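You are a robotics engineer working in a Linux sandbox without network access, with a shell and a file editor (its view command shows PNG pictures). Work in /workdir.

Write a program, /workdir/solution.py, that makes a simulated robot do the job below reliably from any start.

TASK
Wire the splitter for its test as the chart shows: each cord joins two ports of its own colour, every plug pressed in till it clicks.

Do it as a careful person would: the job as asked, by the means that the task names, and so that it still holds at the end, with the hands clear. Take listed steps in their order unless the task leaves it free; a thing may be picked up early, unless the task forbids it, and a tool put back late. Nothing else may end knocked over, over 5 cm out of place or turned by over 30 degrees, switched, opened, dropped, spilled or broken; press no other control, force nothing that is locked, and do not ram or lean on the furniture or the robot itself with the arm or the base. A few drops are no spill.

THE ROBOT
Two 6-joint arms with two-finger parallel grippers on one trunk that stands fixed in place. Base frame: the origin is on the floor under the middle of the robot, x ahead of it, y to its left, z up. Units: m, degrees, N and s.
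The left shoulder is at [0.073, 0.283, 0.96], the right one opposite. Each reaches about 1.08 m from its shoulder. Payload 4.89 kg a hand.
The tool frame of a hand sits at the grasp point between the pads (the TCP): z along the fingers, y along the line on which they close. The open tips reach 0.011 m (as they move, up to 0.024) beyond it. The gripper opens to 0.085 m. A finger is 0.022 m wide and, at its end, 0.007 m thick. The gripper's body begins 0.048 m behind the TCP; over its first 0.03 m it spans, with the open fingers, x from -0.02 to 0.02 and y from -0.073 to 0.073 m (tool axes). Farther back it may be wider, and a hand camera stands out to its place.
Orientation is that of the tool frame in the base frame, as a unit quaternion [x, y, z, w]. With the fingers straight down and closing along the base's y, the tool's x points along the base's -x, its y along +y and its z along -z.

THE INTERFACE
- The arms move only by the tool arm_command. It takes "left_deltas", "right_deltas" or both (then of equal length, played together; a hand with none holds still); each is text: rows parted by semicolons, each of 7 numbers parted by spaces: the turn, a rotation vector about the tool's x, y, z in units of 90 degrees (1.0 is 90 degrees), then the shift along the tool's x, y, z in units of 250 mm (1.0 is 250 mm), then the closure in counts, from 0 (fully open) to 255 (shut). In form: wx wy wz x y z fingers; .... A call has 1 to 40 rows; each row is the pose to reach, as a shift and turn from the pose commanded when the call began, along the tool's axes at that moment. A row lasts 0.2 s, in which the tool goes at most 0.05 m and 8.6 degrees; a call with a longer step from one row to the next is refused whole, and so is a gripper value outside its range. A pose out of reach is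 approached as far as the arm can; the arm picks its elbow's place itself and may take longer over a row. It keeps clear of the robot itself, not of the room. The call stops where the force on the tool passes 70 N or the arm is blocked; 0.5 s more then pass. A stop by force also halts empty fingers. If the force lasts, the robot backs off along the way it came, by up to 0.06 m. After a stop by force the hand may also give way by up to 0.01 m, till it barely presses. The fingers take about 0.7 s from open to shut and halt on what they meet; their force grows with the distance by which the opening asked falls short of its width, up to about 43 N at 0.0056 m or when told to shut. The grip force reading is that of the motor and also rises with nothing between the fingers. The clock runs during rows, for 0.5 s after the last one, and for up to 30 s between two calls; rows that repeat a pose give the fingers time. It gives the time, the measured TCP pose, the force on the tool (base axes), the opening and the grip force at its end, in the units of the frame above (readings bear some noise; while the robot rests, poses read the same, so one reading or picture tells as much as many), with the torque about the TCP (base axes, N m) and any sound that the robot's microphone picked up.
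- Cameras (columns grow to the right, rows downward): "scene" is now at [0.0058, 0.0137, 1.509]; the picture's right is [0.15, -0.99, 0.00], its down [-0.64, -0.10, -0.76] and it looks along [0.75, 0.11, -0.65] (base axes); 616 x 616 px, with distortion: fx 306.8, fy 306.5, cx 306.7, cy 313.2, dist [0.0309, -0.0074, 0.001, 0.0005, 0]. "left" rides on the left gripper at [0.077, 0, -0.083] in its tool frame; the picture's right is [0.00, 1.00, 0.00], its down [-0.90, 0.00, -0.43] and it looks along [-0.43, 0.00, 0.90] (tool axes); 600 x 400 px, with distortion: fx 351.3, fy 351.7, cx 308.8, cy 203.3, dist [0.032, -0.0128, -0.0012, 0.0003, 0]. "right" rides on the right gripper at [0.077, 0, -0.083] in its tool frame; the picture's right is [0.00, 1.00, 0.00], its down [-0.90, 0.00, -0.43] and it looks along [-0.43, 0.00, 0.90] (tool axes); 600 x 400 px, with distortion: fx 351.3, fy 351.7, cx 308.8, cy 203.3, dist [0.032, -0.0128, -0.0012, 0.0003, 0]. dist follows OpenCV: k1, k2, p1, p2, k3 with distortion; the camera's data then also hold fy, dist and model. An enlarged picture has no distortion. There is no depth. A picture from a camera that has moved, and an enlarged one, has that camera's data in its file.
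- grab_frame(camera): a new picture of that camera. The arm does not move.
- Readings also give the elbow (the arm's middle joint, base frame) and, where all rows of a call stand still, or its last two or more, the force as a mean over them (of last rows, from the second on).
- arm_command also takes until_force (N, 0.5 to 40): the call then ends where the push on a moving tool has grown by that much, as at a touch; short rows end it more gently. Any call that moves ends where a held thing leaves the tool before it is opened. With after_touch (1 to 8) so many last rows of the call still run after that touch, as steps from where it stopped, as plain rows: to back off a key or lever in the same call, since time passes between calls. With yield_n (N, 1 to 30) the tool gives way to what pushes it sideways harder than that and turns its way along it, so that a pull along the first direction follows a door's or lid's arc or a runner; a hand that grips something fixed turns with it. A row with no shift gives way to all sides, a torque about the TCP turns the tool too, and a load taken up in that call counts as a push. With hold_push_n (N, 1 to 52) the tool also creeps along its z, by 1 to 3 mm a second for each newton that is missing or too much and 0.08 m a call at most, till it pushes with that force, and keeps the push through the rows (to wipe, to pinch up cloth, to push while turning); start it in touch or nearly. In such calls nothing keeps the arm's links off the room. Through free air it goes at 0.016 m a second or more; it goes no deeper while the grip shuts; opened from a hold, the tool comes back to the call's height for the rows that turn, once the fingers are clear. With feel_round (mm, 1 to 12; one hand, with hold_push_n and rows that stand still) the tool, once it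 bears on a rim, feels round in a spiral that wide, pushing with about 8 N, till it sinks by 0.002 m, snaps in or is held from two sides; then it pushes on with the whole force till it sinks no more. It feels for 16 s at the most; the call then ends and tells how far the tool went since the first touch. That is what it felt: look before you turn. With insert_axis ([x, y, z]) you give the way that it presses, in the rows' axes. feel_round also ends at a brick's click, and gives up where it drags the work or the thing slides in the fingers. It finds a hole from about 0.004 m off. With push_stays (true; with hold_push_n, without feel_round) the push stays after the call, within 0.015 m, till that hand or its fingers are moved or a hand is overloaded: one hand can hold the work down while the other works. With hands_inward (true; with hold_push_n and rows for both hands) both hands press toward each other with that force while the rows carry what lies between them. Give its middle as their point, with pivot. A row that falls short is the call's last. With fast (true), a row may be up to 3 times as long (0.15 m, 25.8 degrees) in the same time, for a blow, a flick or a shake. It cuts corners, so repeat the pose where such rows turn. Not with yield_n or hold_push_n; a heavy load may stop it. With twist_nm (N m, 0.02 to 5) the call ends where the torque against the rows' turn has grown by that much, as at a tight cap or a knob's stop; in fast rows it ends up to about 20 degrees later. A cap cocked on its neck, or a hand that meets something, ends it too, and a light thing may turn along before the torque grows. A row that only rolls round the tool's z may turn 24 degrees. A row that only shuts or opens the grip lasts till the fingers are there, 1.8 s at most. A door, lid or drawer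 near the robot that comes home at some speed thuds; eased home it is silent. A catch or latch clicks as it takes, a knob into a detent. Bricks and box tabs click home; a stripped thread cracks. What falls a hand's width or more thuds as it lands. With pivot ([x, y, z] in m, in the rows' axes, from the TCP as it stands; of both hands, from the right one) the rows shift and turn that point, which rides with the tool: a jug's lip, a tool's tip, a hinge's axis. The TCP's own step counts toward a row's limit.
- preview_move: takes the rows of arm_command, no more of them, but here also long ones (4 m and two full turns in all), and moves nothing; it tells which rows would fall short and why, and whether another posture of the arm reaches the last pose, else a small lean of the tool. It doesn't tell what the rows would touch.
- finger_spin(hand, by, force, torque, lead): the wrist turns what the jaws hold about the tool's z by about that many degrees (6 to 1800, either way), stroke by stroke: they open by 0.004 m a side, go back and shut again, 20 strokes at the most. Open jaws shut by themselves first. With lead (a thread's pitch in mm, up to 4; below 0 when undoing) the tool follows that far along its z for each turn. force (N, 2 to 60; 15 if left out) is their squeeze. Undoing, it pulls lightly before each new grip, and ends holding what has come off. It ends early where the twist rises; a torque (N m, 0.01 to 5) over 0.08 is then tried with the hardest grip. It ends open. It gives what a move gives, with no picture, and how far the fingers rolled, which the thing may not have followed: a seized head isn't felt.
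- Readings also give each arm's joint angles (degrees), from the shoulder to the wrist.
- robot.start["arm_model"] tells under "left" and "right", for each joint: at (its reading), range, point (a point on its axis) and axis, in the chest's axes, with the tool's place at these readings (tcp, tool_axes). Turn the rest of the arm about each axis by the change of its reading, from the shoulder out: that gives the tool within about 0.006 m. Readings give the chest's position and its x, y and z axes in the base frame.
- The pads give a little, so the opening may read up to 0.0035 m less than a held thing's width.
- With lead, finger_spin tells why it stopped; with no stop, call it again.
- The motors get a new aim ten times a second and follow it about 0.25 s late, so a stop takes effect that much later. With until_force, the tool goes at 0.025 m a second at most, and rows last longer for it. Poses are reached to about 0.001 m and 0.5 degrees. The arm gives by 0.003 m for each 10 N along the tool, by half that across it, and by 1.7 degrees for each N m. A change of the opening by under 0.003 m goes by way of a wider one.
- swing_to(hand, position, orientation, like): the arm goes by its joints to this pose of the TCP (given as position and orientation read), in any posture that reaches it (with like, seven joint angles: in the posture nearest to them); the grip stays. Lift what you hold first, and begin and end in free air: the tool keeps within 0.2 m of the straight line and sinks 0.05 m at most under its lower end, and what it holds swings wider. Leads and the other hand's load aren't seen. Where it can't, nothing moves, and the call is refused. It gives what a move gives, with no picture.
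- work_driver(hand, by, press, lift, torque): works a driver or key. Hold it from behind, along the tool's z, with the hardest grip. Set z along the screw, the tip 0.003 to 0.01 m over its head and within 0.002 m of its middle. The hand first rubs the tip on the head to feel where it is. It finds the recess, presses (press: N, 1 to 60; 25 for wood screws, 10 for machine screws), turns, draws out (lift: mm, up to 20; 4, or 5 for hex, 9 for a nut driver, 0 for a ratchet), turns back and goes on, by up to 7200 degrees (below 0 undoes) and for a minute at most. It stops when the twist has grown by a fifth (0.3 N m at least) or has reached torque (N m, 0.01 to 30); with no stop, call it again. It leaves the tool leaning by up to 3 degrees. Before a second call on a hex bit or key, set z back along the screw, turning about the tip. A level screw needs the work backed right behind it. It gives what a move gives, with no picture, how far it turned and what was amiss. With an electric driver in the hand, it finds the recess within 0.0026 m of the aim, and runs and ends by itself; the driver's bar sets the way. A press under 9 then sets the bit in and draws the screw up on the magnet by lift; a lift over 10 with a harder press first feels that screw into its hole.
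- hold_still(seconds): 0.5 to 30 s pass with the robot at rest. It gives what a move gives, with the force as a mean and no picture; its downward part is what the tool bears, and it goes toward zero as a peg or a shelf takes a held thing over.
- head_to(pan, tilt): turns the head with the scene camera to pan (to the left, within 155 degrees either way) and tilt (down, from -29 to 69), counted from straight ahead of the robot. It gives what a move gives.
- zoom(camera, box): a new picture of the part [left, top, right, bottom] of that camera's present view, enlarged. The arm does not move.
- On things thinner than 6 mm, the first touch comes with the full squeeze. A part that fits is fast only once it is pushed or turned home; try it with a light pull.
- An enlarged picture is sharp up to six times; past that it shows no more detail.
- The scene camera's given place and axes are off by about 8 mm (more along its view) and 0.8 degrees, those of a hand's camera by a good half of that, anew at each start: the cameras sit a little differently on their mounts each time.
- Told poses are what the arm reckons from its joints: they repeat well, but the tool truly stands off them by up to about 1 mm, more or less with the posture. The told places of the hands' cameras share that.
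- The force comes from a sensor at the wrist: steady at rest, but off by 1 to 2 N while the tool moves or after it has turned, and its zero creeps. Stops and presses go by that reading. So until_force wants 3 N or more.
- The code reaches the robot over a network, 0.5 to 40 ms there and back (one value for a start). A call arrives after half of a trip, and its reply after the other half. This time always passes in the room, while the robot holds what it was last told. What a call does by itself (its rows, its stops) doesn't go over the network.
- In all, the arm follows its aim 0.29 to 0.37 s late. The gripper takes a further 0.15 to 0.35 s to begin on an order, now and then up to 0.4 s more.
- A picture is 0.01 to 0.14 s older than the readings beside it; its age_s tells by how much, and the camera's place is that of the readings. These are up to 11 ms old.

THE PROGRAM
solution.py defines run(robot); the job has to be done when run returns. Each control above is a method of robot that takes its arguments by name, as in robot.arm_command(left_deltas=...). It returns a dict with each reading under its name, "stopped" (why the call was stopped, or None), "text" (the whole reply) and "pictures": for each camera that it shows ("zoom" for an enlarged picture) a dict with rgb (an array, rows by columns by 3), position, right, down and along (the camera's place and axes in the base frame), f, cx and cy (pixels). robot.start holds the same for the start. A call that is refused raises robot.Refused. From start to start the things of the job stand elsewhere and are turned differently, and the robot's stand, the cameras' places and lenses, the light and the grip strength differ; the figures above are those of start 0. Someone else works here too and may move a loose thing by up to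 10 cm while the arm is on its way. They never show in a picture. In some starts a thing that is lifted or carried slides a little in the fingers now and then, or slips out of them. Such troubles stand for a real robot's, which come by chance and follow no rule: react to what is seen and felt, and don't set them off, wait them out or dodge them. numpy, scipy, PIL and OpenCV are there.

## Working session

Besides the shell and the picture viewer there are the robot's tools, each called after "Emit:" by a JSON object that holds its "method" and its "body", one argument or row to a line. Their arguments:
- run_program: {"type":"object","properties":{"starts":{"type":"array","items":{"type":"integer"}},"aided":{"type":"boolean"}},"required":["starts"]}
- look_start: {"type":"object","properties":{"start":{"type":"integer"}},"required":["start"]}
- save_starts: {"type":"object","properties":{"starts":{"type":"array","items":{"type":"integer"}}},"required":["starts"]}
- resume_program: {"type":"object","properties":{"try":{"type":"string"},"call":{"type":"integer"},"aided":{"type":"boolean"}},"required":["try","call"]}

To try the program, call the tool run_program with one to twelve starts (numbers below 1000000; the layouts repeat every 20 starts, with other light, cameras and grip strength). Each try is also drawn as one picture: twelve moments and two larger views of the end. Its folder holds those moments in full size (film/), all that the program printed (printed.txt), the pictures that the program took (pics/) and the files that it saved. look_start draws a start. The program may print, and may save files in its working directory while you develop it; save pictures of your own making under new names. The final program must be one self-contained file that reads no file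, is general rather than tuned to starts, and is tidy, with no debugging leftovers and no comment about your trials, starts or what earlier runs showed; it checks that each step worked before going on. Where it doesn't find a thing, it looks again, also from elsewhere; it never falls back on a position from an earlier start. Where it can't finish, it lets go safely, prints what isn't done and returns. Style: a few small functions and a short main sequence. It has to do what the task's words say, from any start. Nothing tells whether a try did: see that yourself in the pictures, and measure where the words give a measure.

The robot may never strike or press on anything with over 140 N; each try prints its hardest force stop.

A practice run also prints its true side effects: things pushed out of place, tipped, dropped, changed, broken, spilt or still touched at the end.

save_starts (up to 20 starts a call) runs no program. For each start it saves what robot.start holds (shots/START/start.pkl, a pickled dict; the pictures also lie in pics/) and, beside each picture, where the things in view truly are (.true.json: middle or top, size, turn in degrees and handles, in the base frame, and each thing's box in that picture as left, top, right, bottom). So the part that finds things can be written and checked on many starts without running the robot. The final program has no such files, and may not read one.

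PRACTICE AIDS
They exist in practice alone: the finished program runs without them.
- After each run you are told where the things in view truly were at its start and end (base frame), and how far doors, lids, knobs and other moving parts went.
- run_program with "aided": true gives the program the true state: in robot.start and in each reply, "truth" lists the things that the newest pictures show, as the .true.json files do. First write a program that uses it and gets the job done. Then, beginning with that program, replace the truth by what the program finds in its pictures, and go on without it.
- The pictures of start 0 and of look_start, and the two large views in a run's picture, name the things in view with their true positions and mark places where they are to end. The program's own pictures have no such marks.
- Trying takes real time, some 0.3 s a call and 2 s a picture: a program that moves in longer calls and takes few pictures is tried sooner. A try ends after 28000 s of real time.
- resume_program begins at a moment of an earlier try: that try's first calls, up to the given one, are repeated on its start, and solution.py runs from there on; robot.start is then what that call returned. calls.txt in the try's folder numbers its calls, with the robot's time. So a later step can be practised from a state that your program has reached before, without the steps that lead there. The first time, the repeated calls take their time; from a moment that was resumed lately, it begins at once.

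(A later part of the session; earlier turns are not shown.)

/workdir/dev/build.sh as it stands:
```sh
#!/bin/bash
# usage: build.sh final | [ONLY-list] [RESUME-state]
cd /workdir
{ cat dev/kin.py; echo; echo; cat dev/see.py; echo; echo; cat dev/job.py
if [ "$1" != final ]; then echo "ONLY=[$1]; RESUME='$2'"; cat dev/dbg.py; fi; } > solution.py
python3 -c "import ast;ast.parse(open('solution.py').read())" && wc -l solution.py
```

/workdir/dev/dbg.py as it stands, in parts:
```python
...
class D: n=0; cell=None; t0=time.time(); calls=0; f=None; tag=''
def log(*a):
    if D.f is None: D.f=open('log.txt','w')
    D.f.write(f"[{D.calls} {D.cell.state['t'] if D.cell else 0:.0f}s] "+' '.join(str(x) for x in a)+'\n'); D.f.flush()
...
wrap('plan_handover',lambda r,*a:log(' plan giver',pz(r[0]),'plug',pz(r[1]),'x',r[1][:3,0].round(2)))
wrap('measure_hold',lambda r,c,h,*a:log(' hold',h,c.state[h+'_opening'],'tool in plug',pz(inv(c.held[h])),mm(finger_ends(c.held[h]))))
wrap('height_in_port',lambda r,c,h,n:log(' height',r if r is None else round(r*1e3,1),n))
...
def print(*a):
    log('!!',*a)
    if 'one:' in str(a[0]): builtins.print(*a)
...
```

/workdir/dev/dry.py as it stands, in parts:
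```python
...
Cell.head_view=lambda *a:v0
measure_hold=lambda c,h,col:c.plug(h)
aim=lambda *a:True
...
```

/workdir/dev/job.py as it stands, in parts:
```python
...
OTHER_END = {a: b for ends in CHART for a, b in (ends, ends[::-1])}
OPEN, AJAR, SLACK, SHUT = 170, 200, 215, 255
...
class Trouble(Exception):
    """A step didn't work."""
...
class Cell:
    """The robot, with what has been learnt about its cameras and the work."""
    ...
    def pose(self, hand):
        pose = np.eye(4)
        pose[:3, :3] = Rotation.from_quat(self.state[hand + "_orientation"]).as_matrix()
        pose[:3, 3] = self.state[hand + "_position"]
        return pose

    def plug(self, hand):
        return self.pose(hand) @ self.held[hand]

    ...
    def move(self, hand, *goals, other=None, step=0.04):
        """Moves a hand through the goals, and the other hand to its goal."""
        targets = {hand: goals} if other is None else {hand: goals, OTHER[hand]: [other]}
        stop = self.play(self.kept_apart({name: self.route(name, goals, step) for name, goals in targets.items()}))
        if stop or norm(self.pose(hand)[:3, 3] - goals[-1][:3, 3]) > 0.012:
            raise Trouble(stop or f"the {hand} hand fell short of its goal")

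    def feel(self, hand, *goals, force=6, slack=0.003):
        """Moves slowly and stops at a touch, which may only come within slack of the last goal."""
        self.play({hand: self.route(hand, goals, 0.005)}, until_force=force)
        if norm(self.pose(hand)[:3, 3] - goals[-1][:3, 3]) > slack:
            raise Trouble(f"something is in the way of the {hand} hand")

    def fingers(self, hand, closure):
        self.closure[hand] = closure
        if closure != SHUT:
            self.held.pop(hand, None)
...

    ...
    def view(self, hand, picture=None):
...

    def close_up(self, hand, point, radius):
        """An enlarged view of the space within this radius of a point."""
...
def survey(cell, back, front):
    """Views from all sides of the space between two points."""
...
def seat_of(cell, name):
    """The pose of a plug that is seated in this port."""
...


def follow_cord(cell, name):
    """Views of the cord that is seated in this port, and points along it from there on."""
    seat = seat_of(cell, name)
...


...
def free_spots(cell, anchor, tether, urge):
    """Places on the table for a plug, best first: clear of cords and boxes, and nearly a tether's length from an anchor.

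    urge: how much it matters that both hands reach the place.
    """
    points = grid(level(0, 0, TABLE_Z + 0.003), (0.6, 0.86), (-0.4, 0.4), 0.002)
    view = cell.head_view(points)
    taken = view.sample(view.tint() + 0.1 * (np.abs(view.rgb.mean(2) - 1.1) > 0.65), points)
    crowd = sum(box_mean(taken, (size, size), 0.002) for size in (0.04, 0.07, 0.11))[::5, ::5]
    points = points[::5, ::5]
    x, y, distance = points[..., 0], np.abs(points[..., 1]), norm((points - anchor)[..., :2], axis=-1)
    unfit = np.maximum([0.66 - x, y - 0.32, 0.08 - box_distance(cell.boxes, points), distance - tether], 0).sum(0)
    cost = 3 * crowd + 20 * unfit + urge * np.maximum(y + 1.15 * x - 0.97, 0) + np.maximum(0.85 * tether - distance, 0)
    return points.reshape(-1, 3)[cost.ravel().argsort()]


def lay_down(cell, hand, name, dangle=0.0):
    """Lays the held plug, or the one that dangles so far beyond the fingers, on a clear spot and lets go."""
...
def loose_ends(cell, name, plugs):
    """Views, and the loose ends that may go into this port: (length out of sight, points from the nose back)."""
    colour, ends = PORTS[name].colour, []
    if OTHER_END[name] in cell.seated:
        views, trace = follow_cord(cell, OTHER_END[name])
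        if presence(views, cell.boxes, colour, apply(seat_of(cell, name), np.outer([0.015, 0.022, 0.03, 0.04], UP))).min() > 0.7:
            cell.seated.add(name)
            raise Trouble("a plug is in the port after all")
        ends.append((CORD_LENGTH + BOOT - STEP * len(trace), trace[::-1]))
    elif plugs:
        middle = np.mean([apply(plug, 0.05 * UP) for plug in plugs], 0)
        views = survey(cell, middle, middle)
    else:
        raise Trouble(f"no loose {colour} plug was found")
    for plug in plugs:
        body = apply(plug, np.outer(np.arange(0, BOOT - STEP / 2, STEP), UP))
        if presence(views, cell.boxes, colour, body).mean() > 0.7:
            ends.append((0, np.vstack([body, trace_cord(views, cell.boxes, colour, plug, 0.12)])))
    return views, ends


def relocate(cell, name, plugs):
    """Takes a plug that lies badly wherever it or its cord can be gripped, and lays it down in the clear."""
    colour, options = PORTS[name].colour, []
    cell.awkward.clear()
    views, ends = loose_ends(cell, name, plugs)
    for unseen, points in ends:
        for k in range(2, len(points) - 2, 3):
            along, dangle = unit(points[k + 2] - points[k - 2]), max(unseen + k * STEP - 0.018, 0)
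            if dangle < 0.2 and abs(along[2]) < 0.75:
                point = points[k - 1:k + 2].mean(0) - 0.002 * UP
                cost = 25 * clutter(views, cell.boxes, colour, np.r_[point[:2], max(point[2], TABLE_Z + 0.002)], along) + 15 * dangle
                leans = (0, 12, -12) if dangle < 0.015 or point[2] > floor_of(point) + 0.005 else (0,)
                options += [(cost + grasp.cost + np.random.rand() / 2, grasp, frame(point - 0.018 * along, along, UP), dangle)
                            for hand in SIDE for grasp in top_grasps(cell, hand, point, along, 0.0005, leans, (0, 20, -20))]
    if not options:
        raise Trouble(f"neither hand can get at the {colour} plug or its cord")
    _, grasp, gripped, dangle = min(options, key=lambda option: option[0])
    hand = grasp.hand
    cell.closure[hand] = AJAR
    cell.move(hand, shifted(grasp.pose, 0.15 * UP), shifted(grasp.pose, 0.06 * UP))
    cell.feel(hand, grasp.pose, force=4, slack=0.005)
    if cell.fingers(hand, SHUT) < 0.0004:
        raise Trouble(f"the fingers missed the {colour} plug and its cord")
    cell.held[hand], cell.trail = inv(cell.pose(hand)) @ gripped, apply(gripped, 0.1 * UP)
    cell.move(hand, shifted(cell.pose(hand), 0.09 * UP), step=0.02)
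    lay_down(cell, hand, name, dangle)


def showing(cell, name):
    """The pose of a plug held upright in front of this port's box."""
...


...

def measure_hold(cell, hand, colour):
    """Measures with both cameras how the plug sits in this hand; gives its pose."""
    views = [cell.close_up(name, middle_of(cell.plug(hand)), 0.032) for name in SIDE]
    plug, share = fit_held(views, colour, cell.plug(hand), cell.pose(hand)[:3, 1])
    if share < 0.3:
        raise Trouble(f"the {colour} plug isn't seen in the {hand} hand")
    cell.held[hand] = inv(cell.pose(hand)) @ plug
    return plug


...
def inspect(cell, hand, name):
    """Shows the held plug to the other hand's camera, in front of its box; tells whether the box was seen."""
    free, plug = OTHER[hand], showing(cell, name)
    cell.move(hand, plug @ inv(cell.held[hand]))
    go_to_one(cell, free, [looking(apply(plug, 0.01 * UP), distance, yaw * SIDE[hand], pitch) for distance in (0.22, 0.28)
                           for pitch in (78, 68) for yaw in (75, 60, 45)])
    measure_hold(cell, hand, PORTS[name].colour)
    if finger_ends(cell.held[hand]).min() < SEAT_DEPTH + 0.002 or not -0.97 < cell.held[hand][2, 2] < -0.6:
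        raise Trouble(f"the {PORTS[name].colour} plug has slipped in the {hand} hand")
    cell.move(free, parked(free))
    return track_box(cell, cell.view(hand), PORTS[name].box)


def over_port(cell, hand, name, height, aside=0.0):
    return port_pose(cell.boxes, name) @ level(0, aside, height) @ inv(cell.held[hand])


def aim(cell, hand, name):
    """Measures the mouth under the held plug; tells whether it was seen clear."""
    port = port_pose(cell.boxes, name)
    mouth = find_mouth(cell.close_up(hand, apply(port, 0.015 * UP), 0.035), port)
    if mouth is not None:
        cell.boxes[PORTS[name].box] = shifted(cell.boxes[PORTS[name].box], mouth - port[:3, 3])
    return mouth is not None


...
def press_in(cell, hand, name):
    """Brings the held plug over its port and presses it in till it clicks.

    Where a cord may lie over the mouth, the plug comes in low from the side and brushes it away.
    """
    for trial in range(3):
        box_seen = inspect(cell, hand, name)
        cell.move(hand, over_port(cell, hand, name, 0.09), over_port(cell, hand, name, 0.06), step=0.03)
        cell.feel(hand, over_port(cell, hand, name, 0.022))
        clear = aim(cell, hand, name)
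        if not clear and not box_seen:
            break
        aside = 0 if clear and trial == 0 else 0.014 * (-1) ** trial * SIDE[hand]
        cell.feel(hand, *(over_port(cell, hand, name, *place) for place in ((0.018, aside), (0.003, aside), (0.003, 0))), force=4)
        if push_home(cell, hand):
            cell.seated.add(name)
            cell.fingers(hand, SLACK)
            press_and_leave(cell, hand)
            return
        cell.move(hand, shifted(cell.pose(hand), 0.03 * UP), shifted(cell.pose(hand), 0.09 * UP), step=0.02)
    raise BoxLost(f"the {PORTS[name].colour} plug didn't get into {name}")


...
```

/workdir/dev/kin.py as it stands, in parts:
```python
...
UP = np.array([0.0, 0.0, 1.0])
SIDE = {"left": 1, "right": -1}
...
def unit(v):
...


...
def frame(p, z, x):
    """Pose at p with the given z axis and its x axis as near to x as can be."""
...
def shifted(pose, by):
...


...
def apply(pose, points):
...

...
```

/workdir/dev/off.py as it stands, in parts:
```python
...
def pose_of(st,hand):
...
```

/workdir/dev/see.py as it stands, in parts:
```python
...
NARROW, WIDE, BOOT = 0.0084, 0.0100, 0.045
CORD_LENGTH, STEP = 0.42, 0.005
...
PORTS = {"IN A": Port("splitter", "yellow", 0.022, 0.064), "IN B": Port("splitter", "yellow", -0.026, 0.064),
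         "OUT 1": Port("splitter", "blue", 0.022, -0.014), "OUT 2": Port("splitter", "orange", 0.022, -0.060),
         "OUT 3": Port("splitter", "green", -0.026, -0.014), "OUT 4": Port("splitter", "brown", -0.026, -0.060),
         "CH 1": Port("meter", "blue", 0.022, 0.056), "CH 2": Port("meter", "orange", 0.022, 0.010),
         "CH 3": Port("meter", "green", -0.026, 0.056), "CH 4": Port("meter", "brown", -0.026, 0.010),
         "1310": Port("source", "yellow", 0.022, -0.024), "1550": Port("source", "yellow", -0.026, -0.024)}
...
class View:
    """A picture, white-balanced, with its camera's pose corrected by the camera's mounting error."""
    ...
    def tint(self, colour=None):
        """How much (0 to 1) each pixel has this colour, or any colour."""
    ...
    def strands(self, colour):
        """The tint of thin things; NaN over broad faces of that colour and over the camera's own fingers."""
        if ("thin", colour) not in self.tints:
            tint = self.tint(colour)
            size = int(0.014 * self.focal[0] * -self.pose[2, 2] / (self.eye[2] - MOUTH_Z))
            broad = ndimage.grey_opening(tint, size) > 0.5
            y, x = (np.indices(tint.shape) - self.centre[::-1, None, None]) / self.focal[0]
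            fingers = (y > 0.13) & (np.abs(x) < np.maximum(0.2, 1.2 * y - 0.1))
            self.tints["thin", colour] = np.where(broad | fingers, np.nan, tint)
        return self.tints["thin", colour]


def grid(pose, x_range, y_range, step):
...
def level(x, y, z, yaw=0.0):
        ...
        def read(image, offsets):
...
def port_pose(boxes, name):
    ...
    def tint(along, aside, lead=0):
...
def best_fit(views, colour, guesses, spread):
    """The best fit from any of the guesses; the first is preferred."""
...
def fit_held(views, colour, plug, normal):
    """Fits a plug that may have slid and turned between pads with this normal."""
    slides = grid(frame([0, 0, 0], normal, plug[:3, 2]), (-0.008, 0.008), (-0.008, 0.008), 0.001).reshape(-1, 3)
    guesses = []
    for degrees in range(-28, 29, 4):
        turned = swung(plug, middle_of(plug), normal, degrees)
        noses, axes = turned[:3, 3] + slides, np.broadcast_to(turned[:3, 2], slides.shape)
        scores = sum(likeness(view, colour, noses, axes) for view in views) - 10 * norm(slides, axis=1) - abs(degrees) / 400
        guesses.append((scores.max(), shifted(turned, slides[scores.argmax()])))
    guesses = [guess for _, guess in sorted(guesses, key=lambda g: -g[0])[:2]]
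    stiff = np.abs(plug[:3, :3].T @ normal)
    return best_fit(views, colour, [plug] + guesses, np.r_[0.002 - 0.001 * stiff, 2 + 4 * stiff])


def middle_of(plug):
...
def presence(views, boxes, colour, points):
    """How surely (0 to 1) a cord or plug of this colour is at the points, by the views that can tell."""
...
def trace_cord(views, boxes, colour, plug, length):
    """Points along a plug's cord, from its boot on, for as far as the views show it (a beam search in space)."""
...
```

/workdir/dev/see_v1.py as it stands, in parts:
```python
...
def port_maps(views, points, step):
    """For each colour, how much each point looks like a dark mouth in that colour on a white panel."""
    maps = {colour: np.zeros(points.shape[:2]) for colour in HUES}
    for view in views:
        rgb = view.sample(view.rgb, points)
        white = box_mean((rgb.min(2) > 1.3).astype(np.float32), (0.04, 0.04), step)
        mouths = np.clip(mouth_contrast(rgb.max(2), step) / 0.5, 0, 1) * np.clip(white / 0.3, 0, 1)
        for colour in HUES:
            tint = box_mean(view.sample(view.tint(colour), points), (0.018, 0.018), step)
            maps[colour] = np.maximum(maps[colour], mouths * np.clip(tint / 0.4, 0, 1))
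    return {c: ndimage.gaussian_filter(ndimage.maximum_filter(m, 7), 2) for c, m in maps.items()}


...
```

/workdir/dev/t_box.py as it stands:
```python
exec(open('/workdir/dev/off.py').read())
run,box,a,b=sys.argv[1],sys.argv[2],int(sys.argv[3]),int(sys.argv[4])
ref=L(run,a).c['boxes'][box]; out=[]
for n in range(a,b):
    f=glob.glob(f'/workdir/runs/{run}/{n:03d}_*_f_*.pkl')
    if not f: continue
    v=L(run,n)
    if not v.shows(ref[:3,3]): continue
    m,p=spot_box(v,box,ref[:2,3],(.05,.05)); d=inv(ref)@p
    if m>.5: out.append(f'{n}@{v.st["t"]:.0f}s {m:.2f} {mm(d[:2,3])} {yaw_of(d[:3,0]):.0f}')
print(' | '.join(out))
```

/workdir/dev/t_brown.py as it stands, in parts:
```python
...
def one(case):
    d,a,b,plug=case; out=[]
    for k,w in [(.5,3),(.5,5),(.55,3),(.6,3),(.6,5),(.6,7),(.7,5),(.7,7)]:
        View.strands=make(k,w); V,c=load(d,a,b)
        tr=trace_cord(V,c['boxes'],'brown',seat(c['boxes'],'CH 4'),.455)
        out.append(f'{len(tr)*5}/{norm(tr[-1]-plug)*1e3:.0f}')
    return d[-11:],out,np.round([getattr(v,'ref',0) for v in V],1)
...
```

View /tmp/m.png

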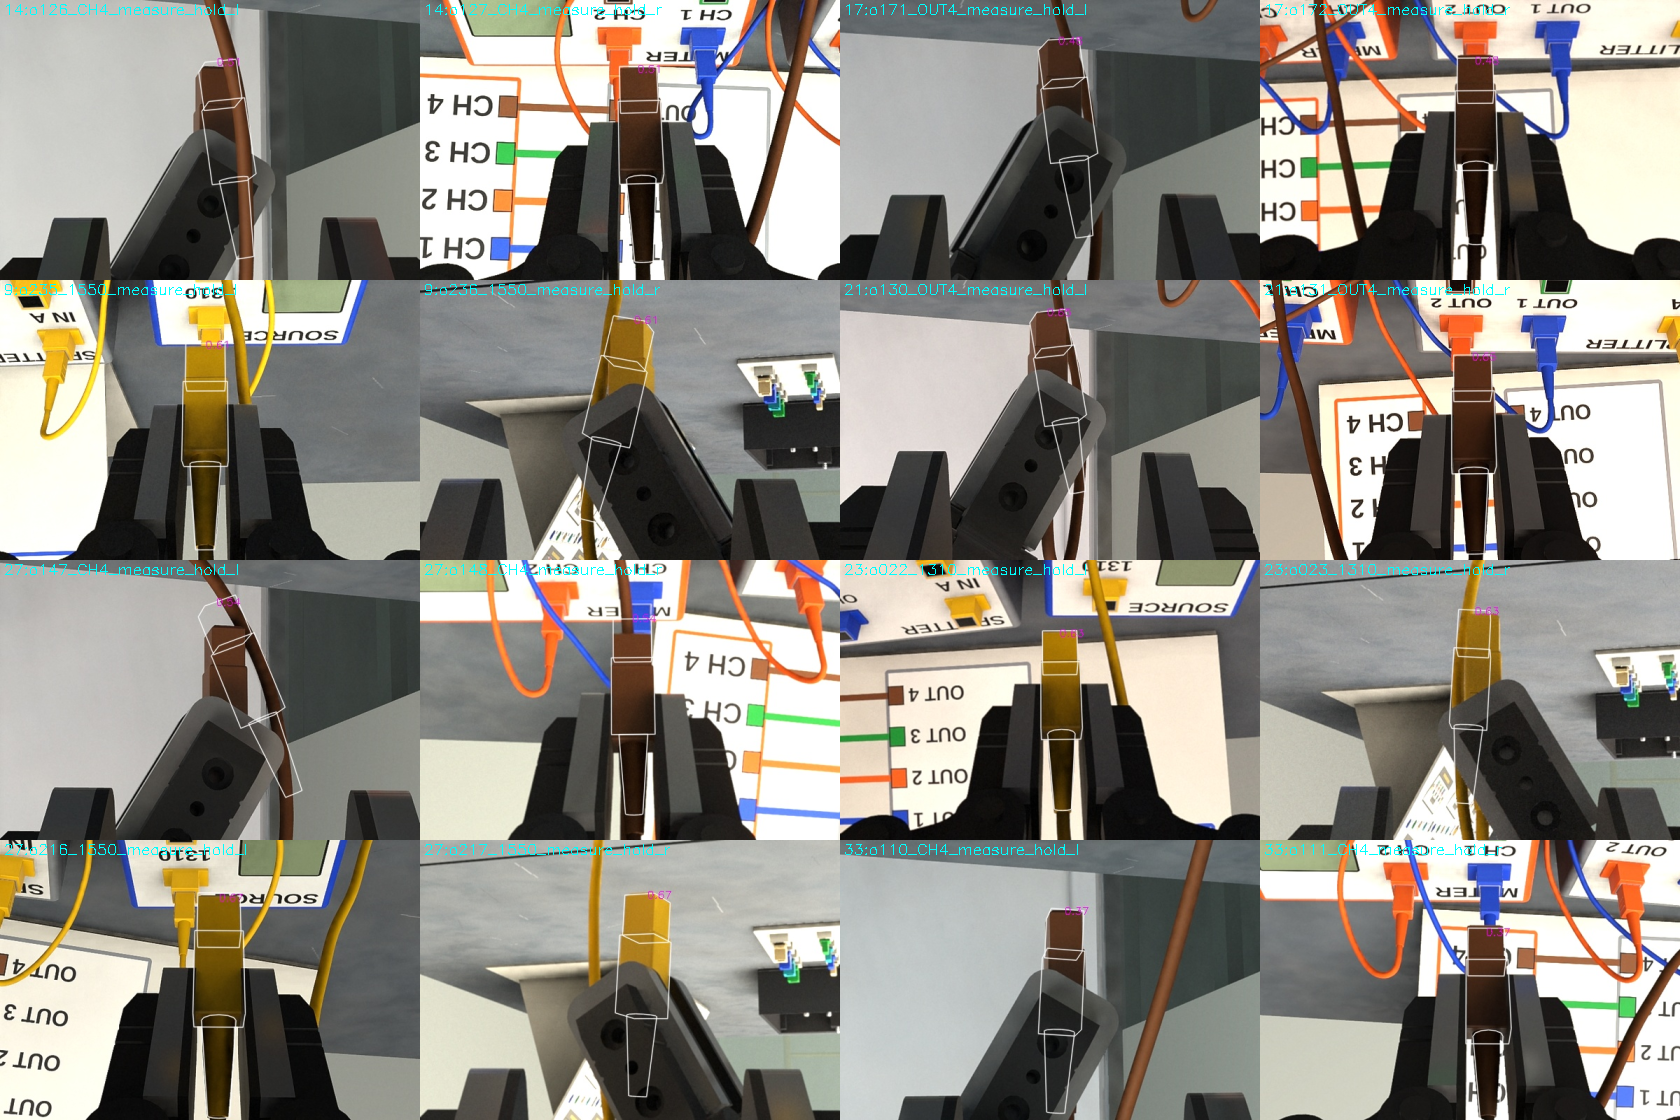

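```bash
cd /workdir
cat > dev/t_hold.py <<'E'
exec(open('/workdir/dev/off.py').read())
import re
from multiprocessing import Pool
cases=[]
for d in sorted(glob.glob('/workdir/runs/019*')+glob.glob('/workdir/runs/021*')):
    if d.endswith('30'): continue
    Ls=open(d+'/log.txt').read().split('\n'); name=None
    for i,l in enumerate(Ls):
        if '=====' in l: name=l.split('===== ')[1].split(' real')[0]
        if 'measure_hold' in l and any('box ' in x for x in Ls[i+1:i+3]):
            cases.append((d,int(re.search(r'fit (\d+)',l)[1]),name,Ls[i+1].split('hold ')[1].split()[0]))
def load(d,n):
    f=sorted(glob.glob(f'{d}/{n:03d}_*.pkl'))[0]
    p,st,c=pickle.load(open(f,'rb')); p['rgb']=cv2.imread(f[:-3]+'jpg')[...,::-1]
    v=View(p,c['mounts'][c['hand']],c['grey'][c['hand']]); v.raw=p['rgb']; v.st=st; v.c=c; return v
def disc(px): 
    px=int(px)//2*2+1; return cv2.getStructuringElement(cv2.MORPH_ELLIPSE,(px,px))
def thick(view,colour,plug,a,b):
    s=view.focal[0]/norm(plug[:3,3]-view.eye); t=view.tint(colour)
    core=cv2.erode((t>.4).astype(np.uint8),disc(a*s))
    view.tints[colour]=t*cv2.dilate(core,disc((a+b)*s))
def one(case):
    d,n,name,hand=case; out=[]
    for a,b in VAR:
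        V=[load(d,n-1),load(d,n)]; c=Cell.__new__(Cell); c.boxes=V[0].c['boxes']; plug=showing(c,name); col=PORTS[name].colour
        if a:
            for v in V: thick(v,col,plug,a,b)
        P,share=fit_held(V,col,plug,pose_of(V[0].st,hand)[:3,1]); D=inv(plug)@P
        out.append(np.r_[share,D[:3,3]*1e3,Rotation.from_matrix(D[:3,:3]).as_rotvec(degrees=True)])
    return np.array(out)
VAR=eval(sys.argv[1])
if __name__=='__main__':
    R=np.array(Pool(2).map(one,cases)); pickle.dump((cases,R),open('/tmp/hold.pkl','wb'))
    for k,v in enumerate(VAR): print(v,'mean',R[:,k].mean(0).round(2),'sd',R[:,k].std(0).round(2),'min share',np.sort(R[:,k,0])[:5].round(2))
    for c,r in zip(cases,R):
        if np.abs(r[:,5]).max()>4.5 or np.abs(r[:,1:4]).max()>3.2: print(c[0][-10:],c[1],' | '.join(f'{x[0]:.2f} x{x[1]:.1f} z{x[3]:.1f} r{x[5]:.0f}' for x in r))
E
time python3 dev/t_hold.py "[(0,0),(.005,.004)]"
```

```text
(0, 0) mean [ 0.58  0.19  0.07 -0.19 -0.08 -0.01  0.09] sd [0.09 1.06 0.68 0.96 0.54 2.2  0.62] min share [0.34 0.38 0.4  0.4  0.41]
(0.005, 0.004) mean [ 0.57  0.19  0.08 -0.19 -0.06 -0.19  0.07] sd [0.09 1.05 0.68 0.95 0.57 1.66 0.59] min share [0.34 0.39 0.39 0.4  0.41]
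19_start14 127 0.53 x0.6 z-2.4 r8 | 0.39 x0.8 z-2.3 r6
19_start15 166 0.40 x-0.1 z-0.0 r-0 | 0.41 x-0.1 z-0.4 r7
19_start17 172 0.44 x1.8 z0.6 r7 | 0.46 x2.0 z0.8 r0
019_start2 170 0.51 x0.2 z-3.7 r4 | 0.49 x0.2 z-3.6 r3
019_start4 205 0.65 x-3.2 z-0.6 r1 | 0.65 x-3.2 z-0.6 r1
019_start9 236 0.59 x-1.1 z0.1 r9 | 0.57 x-0.3 z-0.7 r5
019_start9 240 0.58 x-0.8 z0.8 r-1 | 0.60 x-0.7 z0.9 r-8
21_start21 131 0.64 x-0.3 z-0.1 r10 | 0.45 x0.2 z-0.0 r0
21_start27 148 0.60 x1.9 z-0.4 r19 | 0.46 x1.7 z0.4 r-2
21_start27 217 0.67 x-3.3 z-1.9 r4 | 0.65 x-3.4 z-1.9 r5
21_start28 108 0.70 x-4.3 z0.2 r10 | 0.69 x-4.3 z0.2 r10
21_start32 110 0.68 x-2.3 z0.8 r5 | 0.68 x-2.3 z0.8 r5
21_start32 128 0.67 x-2.6 z1.1 r6 | 0.66 x-2.6 z1.1 r6
real	1m8.418s
user	2m10.375s
sys	0m2.495s
```

```bash
cd /workdir; sed -i 's/np.r_\[0.002 - 0.001 \* stiff, 2 + 4 \* stiff\]/np.r_[0.002 - 0.001 * stiff, 2 + STIFF * stiff]/' dev/see.py; sed -i 's/    for a,b in VAR:/    for a,b,st_ in VAR:\n        globals()["STIFF"]=st_/' dev/t_hold.py; time python3 dev/t_hold.py "[(.005,.003,4),(.005,.003,0.5),(.006,.003,0.5),(.005,.002,-0.8)]"; sed -i 's/2 + STIFF \* stiff/2 + 4 * stiff/' dev/see.py
```

```text
(0.005, 0.003, 4) mean [ 0.56  0.18  0.07 -0.18 -0.05 -0.16  0.07] sd [0.09 1.05 0.68 0.95 0.56 1.63 0.58] min share [0.34 0.37 0.37 0.4  0.4 ]
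(0.005, 0.003, 0.5) mean [ 0.56  0.18  0.07 -0.19 -0.06 -0.05  0.09] sd [0.09 1.02 0.68 0.95 0.57 0.97 0.61] min share [0.3  0.37 0.37 0.37 0.39]
(0.006, 0.003, 0.5) mean [ 0.53  0.18  0.08 -0.17 -0.02 -0.11  0.08] sd [0.09 1.02 0.69 0.95 0.68 1.24 0.62] min share [0.31 0.33 0.35 0.36 0.36]
(0.005, 0.002, -0.8) mean [ 0.56  0.19  0.08 -0.18 -0.08 -0.06  0.09] sd [0.09 1.   0.68 0.95 0.56 1.26 0.57] min share [0.29 0.36 0.36 0.36 0.37]
019_start0 231 0.57 x0.3 z0.3 r-0 | 0.61 x1.2 z0.2 r-7 | 0.42 x0.2 z0.3 r-0 | 0.53 x0.2 z0.3 r-0
19_start14 127 0.40 x0.9 z-2.1 r6 | 0.39 x1.6 z-2.2 r1 | 0.31 x1.1 z-2.0 r0 | 0.43 x1.3 z-2.5 r4
19_start15 166 0.37 x-0.2 z-0.2 r5 | 0.40 x-0.0 z-0.1 r-0 | 0.36 x-0.1 z-0.2 r0 | 0.36 x-0.1 z-0.1 r0
019_start2 170 0.50 x0.2 z-3.6 r3 | 0.48 x0.3 z-3.6 r1 | 0.43 x0.3 z-3.6 r1 | 0.48 x0.4 z-3.6 r0
019_start4 205 0.63 x-3.2 z-0.6 r1 | 0.63 x-3.2 z-0.6 r1 | 0.62 x-3.1 z-0.6 r0 | 0.63 x-3.1 z-0.7 r0
019_start9 236 0.57 x-0.2 z-0.8 r5 | 0.54 x0.3 z-0.9 r1 | 0.51 x0.3 z-0.4 r1 | 0.54 x0.6 z-0.1 r0
019_start9 240 0.58 x-0.8 z0.7 r-7 | 0.56 x-0.7 z0.6 r1 | 0.54 x-0.2 z0.9 r-14 | 0.58 x-0.4 z0.8 r-12
21_start27 217 0.63 x-3.3 z-1.8 r5 | 0.67 x-3.0 z-1.9 r2 | 0.58 x-3.0 z-1.7 r2 | 0.61 x-2.7 z-1.8 r0
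21_start28 108 0.69 x-4.3 z0.2 r10 | 0.69 x-4.3 z0.2 r10 | 0.65 x-4.3 z0.2 r9 | 0.70 x-4.1 z0.2 r8
21_start31 145 0.43 x1.4 z-0.1 r-3 | 0.37 x0.9 z0.1 r-1 | 0.37 x1.1 z-0.0 r-1 | 0.43 x2.8 z-0.6 r-12
21_start32 110 0.68 x-2.3 z0.8 r5 | 0.68 x-1.9 z0.6 r3 | 0.65 x-1.9 z0.6 r3 | 0.63 x-1.6 z0.5 r1
21_start32 128 0.66 x-2.6 z1.1 r6 | 0.66 x-2.0 z1.0 r3 | 0.64 x-2.0 z1.0 r3 | 0.60 x-1.4 z1.1 r0
real	2m17.076s
user	4m27.327s
sys	0m3.173s
```

```bash
cd /workdir; cp dev/see.py dev/see_v5.py; python3 - <<'E'
def rep(a,b,n=1):
    global s
    assert s.count(a)==n,(a,s.count(a)); s=s.replace(a,b)
p='/workdir/dev/see.py'; s=open(p).read()
rep('''            self.tints["thin", colour] = np.where(broad | fingers, np.nan, tint)
        return self.tints["thin", colour]
''','''            if colour == "brown" and broad.mean() > 0.005:  # the meter is in view and shows how bright orange is
                glow = cv2.GaussianBlur(self.rgb[..., 0] - self.rgb[..., 2], (0, 0), 0.7) * (tint > 0.5)
                tint = tint * np.clip((0.7 - ndimage.maximum_filter(glow, 5) / np.percentile(glow, 99.5)) / 0.15 + 0.5, 0, 1)
            self.tints["thin", colour] = np.where(broad | fingers, np.nan, tint)
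        return self.tints["thin", colour]

    def drop_cords(self, colour, point):
        """Clears this colour's tint of all that is thinner than a plug at this point."""
        def disc(diameter):
            size = int(diameter * self.focal[0] / norm(point - self.eye)) // 2 * 2 + 1
            return cv2.getStructuringElement(cv2.MORPH_ELLIPSE, (size, size))

        core = cv2.erode((self.tint(colour) > 0.4).astype(np.uint8), disc(0.005))
        self.tints[colour] *= cv2.dilate(core, disc(0.008))
''')
rep('''    slides = grid(frame([0, 0, 0], normal, plug[:3, 2])''','''    for view in views:
        view.drop_cords(colour, middle_of(plug))
    slides = grid(frame([0, 0, 0], normal, plug[:3, 2])''')
rep('''    stiff = np.abs(plug[:3, :3].T @ normal)
    return best_fit(views, colour, [plug] + guesses, np.r_[0.002 - 0.001 * stiff, 2 + 4 * stiff])''',
'''    across = np.abs(plug[:3, :3].T @ normal)
    return best_fit(views, colour, [plug] + guesses, np.r_[0.002 - 0.001 * across, 2 + 0.5 * across])''')
open(p,'w').write(s)

p='/workdir/dev/job.py'; s=open(p).read()
a=s.index('    colour, ends = PORTS[name].colour, []\n    if OTHER_END[name] in cell.seated:'); b=s.index('def relocate')
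s=s[:a]+'''    colour, ends = PORTS[name].colour, []
    if plugs:
        middle = np.mean([apply(plug, 0.05 * UP) for plug in plugs], 0)
        views = survey(cell, middle, middle)
        for plug in plugs:
            body = apply(plug, np.outer(np.arange(0, BOOT - STEP / 2, STEP), UP))
            if presence(views, cell.boxes, colour, body).mean() > 0.6:
                ends.append((0, np.vstack([body, trace_cord(views, cell.boxes, colour, plug, 0.12)])))
        if ends:
            return views, ends
    if OTHER_END[name] not in cell.seated:
        raise Trouble(f"no loose {colour} plug was found")
    views, trace = follow_cord(cell, OTHER_END[name])
    if presence(views, cell.boxes, colour, apply(seat_of(cell, name), np.outer([0.015, 0.022, 0.03, 0.04], UP))).min() > 0.7:
        cell.seated.add(name)
        raise Trouble("a plug is in the port after all")
    return views, [(CORD_LENGTH + BOOT - STEP * len(trace), trace[::-1])]


'''+s[b:]
rep('''    cell.move(hand, shifted(cell.pose(hand), 0.09 * UP), step=0.02)
    lay_down(cell, hand, name, dangle)
''','''    cell.move(hand, shifted(cell.pose(hand), 0.09 * UP), step=0.01)
    if "pop" in cell.heard:
        cell.fingers(hand, AJAR)
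        raise Trouble("lifting the cord pulled a plug out")
    lay_down(cell, hand, name, dangle)
''')
rep("+ np.maximum(0.85 * tether - distance, 0)","+ 2 * np.maximum(0.85 * tether - distance, 0)")
rep('''def over_port(cell, hand, name, height, aside=0.0):
    return port_pose(cell.boxes, name) @ level(0, aside, height) @ inv(cell.held[hand])
''','''def over_port(cell, hand, name, height, aside=0.0, short=0.0):
    return port_pose(cell.boxes, name) @ level(-short, aside, height) @ inv(cell.held[hand])
''')
rep('''    Where a cord may lie over the mouth, the plug comes in low from the side and brushes it away.
''','''    It comes down along the camera's line of sight, so as not to catch a cord under its nose.
    Where a cord may lie over the mouth, it comes in low from the side and brushes it away.
''')
rep('''        cell.move(hand, over_port(cell, hand, name, 0.09), over_port(cell, hand, name, 0.06), step=0.03)
        cell.feel(hand, over_port(cell, hand, name, 0.022))
''','''        cell.move(hand, over_port(cell, hand, name, 0.09), over_port(cell, hand, name, 0.06), step=0.03)
        cell.feel(hand, over_port(cell, hand, name, 0.04))
''')
rep('''        cell.feel(hand, *(over_port(cell, hand, name, *place) for place in ((0.018, aside), (0.003, aside), (0.003, 0))), force=4)
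''','''        places = (0.027, aside, 0.026), (0.003, aside, 0.003), (0.003, 0, 0)
        cell.feel(hand, *(over_port(cell, hand, name, *place) for place in places), force=4)
''')
rep("apply(port, 0.015 * UP), 0.035), port)","apply(port, 0.01 * UP), 0.035), port)")
open(p,'w').write(s)
E
python3 - <<'E'
s=open('/workdir/dev/t_brown.py').read()
s=s.replace("for k,w in [(.5,3),(.5,5),(.55,3),(.6,3),(.6,5),(.6,7),(.7,5),(.7,7)]","for k,w in [(0,0)]")
open('/workdir/dev/t_brown.py','w').write(s)
E
python3 dev/t_brown.py | cut -c1-24 | tr '\n' ' '
cat > dev/t_hold2.py <<'E'
exec(open('/workdir/dev/off.py').read())
import re
from multiprocessing import Pool
cases=[]
def vec(t): return np.array([float(x) for x in re.split(r'[ ,]+',t.strip())])
for d in sorted(glob.glob('/workdir/runs/021*')):
    Ls=open(d+'/log.txt').read().split('\n'); name=None
    for i,l in enumerate(Ls):
        if '=====' in l: name=l.split('===== ')[1].split(' real')[0]
        if 'measure_hold' in l and 'plan giver' in Ls[i-1] and ' hold ' in Ls[i+1]:
            m=re.search(r'plug \(([^)]*)\) z\[([^\]]*)\] x \[([^\]]*)\]',Ls[i-1]); f=re.search(r'fit (\d+)_\S+ ([\d.]+) \([^)]*\) \[([^\]]*)\] \(([^)]*)\) z\[([^\]]*)\]',l)
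            cases.append((d,int(f[1]),name,Ls[i+1].split('hold ')[1].split()[0],frame(vec(m[1])/1e3,vec(m[2]),vec(m[3])),float(f[2]),vec(f[4])/1e3,unit(vec(f[5])),vec(f[3])))
def load(d,n):
    f=sorted(glob.glob(f'{d}/{n:03d}_*.pkl'))[0]
    p,st,c=pickle.load(open(f,'rb')); p['rgb']=cv2.imread(f[:-3]+'jpg')[...,::-1]
    v=View(p,c['mounts'][c['hand']],c['grey'][c['hand']]); v.raw=p['rgb']; v.st=st; v.c=c; return v
def one(case):
    d,n,name,hand,plug,s0,p0,z0,r0=case; V=[load(d,n-1),load(d,n)]
    P,share=fit_held(V,PORTS[name].colour,plug,pose_of(V[0].st,hand)[:3,1])
    return s0,share,norm(P[:3,3]-p0)*1e3,np.degrees(np.arccos(min(P[:3,2]@z0,1))),np.abs(r0).max()
if __name__=='__main__':
    R=np.array(Pool(2).map(one,cases)); print(len(R),R.mean(0).round(2),np.sort(R[:,1])[:6].round(2))
    for c,r in zip(cases,R):
        if r[2]>1.2 or r[3]>3 or r[4]>9: print(c[0][-10:],c[1],r.round(2))
E
python3 dev/t_hold2.py
```

```text
/019_start0 ['460/12'] [ 019_start14 ['460/18'] [ 019_start15 ['300/420']  019_start17 ['460/19'] [ 019_start19 ['20/239'] [ /019_start2 ['460/11'] [ /019_start4 ['75/279'] [ /019_start9 ['225/255']  021_start30 ['5/323'] [0 021_start30 ['5/323'] [0 192 [0.76 0.65 0.69 0.51 1.41] [0.37 0.41 0.43 0.5  0.5  0.51]
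21_start21 89 [0.73 0.55 1.23 0.59 2.  ]
21_start21 116 [0.79 0.61 1.26 0.28 1.  ]
21_start23 20 [ 0.71  0.68  0.44  0.46 21.  ]
21_start23 77 [0.65 0.56 1.29 1.2  1.  ]
21_start23 131 [0.57 0.53 1.59 1.77 3.  ]
21_start23 143 [0.65 0.55 1.57 0.37 0.  ]
21_start23 183 [0.64 0.54 1.5  0.42 2.  ]
21_start23 208 [0.7  0.54 1.47 0.94 1.  ]
21_start25 42 [0.74 0.54 1.72 1.   2.  ]
21_start25 138 [0.68 0.61 1.39 0.5  1.  ]
21_start25 176 [0.64 0.62 0.2  3.58 2.  ]
21_start26 188 [0.85 0.72 1.26 0.06 2.  ]
21_start27 49 [0.78 0.66 1.51 0.74 0.  ]
21_start27 175 [0.74 0.64 1.25 0.88 1.  ]
21_start27 202 [0.76 0.74 1.39 0.28 1.  ]
21_start27 227 [0.81 0.68 1.4  0.47 3.  ]
21_start28 22 [0.61 0.43 1.43 1.08 1.  ]
21_start28 118 [0.7  0.61 1.78 0.51 0.  ]
21_start30 92 [0.83 0.74 1.34 0.24 2.  ]
21_start30 131 [0.81 0.61 1.21 0.2  1.  ]
21_start30 258 [0.73 0.6  1.47 0.19 1.  ]
21_start30 287 [0.74 0.56 1.7  0.4  0.  ]
21_start30 302 [0.78 0.56 2.04 1.21 1.  ]
21_start31 21 [0.77 0.69 1.27 0.43 1.  ]
21_start31 142 [ 0.7   0.41  8.63  2.69 13.  ]
21_start32 46 [0.75 0.63 1.31 0.83 1.  ]
21_start32 142 [0.78 0.61 1.52 0.34 0.  ]
21_start33 54 [0.76 0.65 1.84 0.32 0.  ]
21_start33 69 [0.82 0.72 1.73 0.57 0.  ]
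21_start33 134 [0.8  0.66 1.83 0.54 1.  ]
21_start33 176 [0.71 0.68 1.84 0.3  1.  ]
21_start36 22 [0.83 0.67 1.26 0.82 0.  ]
21_start36 175 [0.72 0.66 1.77 0.4  1.  ]
```

```bash
cd /workdir; python3 - <<'E'
def rep(a,b,n=1):
    global s
    assert s.count(a)==n,(a,s.count(a)); s=s.replace(a,b)
p='/workdir/dev/see.py'; s=open(p).read()
rep('''    for view in views:
        view.drop_cords(colour, middle_of(plug))
''','')
open(p,'w').write(s)
p='/workdir/dev/job.py'; s=open(p).read()
rep('''def measure_hold(cell, hand, colour):
    """Measures with both cameras how the plug sits in this hand; gives its pose."""
    views = [cell.close_up(name, middle_of(cell.plug(hand)), 0.032) for name in SIDE]
''','''def measure_hold(cell, hand, colour, upright=False):
    """Measures with both cameras how the plug sits in this hand; gives its pose. An upright plug's cord hangs beside it."""
    views = [cell.close_up(name, middle_of(cell.plug(hand)), 0.032) for name in SIDE]
    for view in views if upright else ():
        view.drop_cords(colour, middle_of(cell.plug(hand)))
''')
rep("    measure_hold(cell, hand, PORTS[name].colour)\n","    measure_hold(cell, hand, PORTS[name].colour, upright=True)\n")
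rep("    if share < 0.3:\n","    if share < 0.27:\n")
open(p,'w').write(s)
E
sed -i 's/measure_hold=lambda c,h,col:/measure_hold=lambda c,h,col,**k:/' dev/dry.py; sed -i "s/wrap('measure_hold',lambda r,c,h,\*a:/wrap('measure_hold',lambda r,c,h,*a,**k:/" dev/dbg.py; python3 dev/t_hold2.py; python3 dev/dry.py 2 24
```

```text
192 [0.76 0.76 0.11 0.25 1.41] [0.57 0.6  0.61 0.61 0.63 0.64]
21_start23 20 [ 0.71  0.71  0.06  0.01 21.  ]
21_start31 142 [ 0.7   0.73  1.51  0.97 13.  ]
Counter({'ok': 24})
```

```bash
cd /workdir; cp dev/job.py dev/job_v6.py; cp dev/see.py dev/see_v6.py; dev/build.sh
```

```text
1616 solution.py
```

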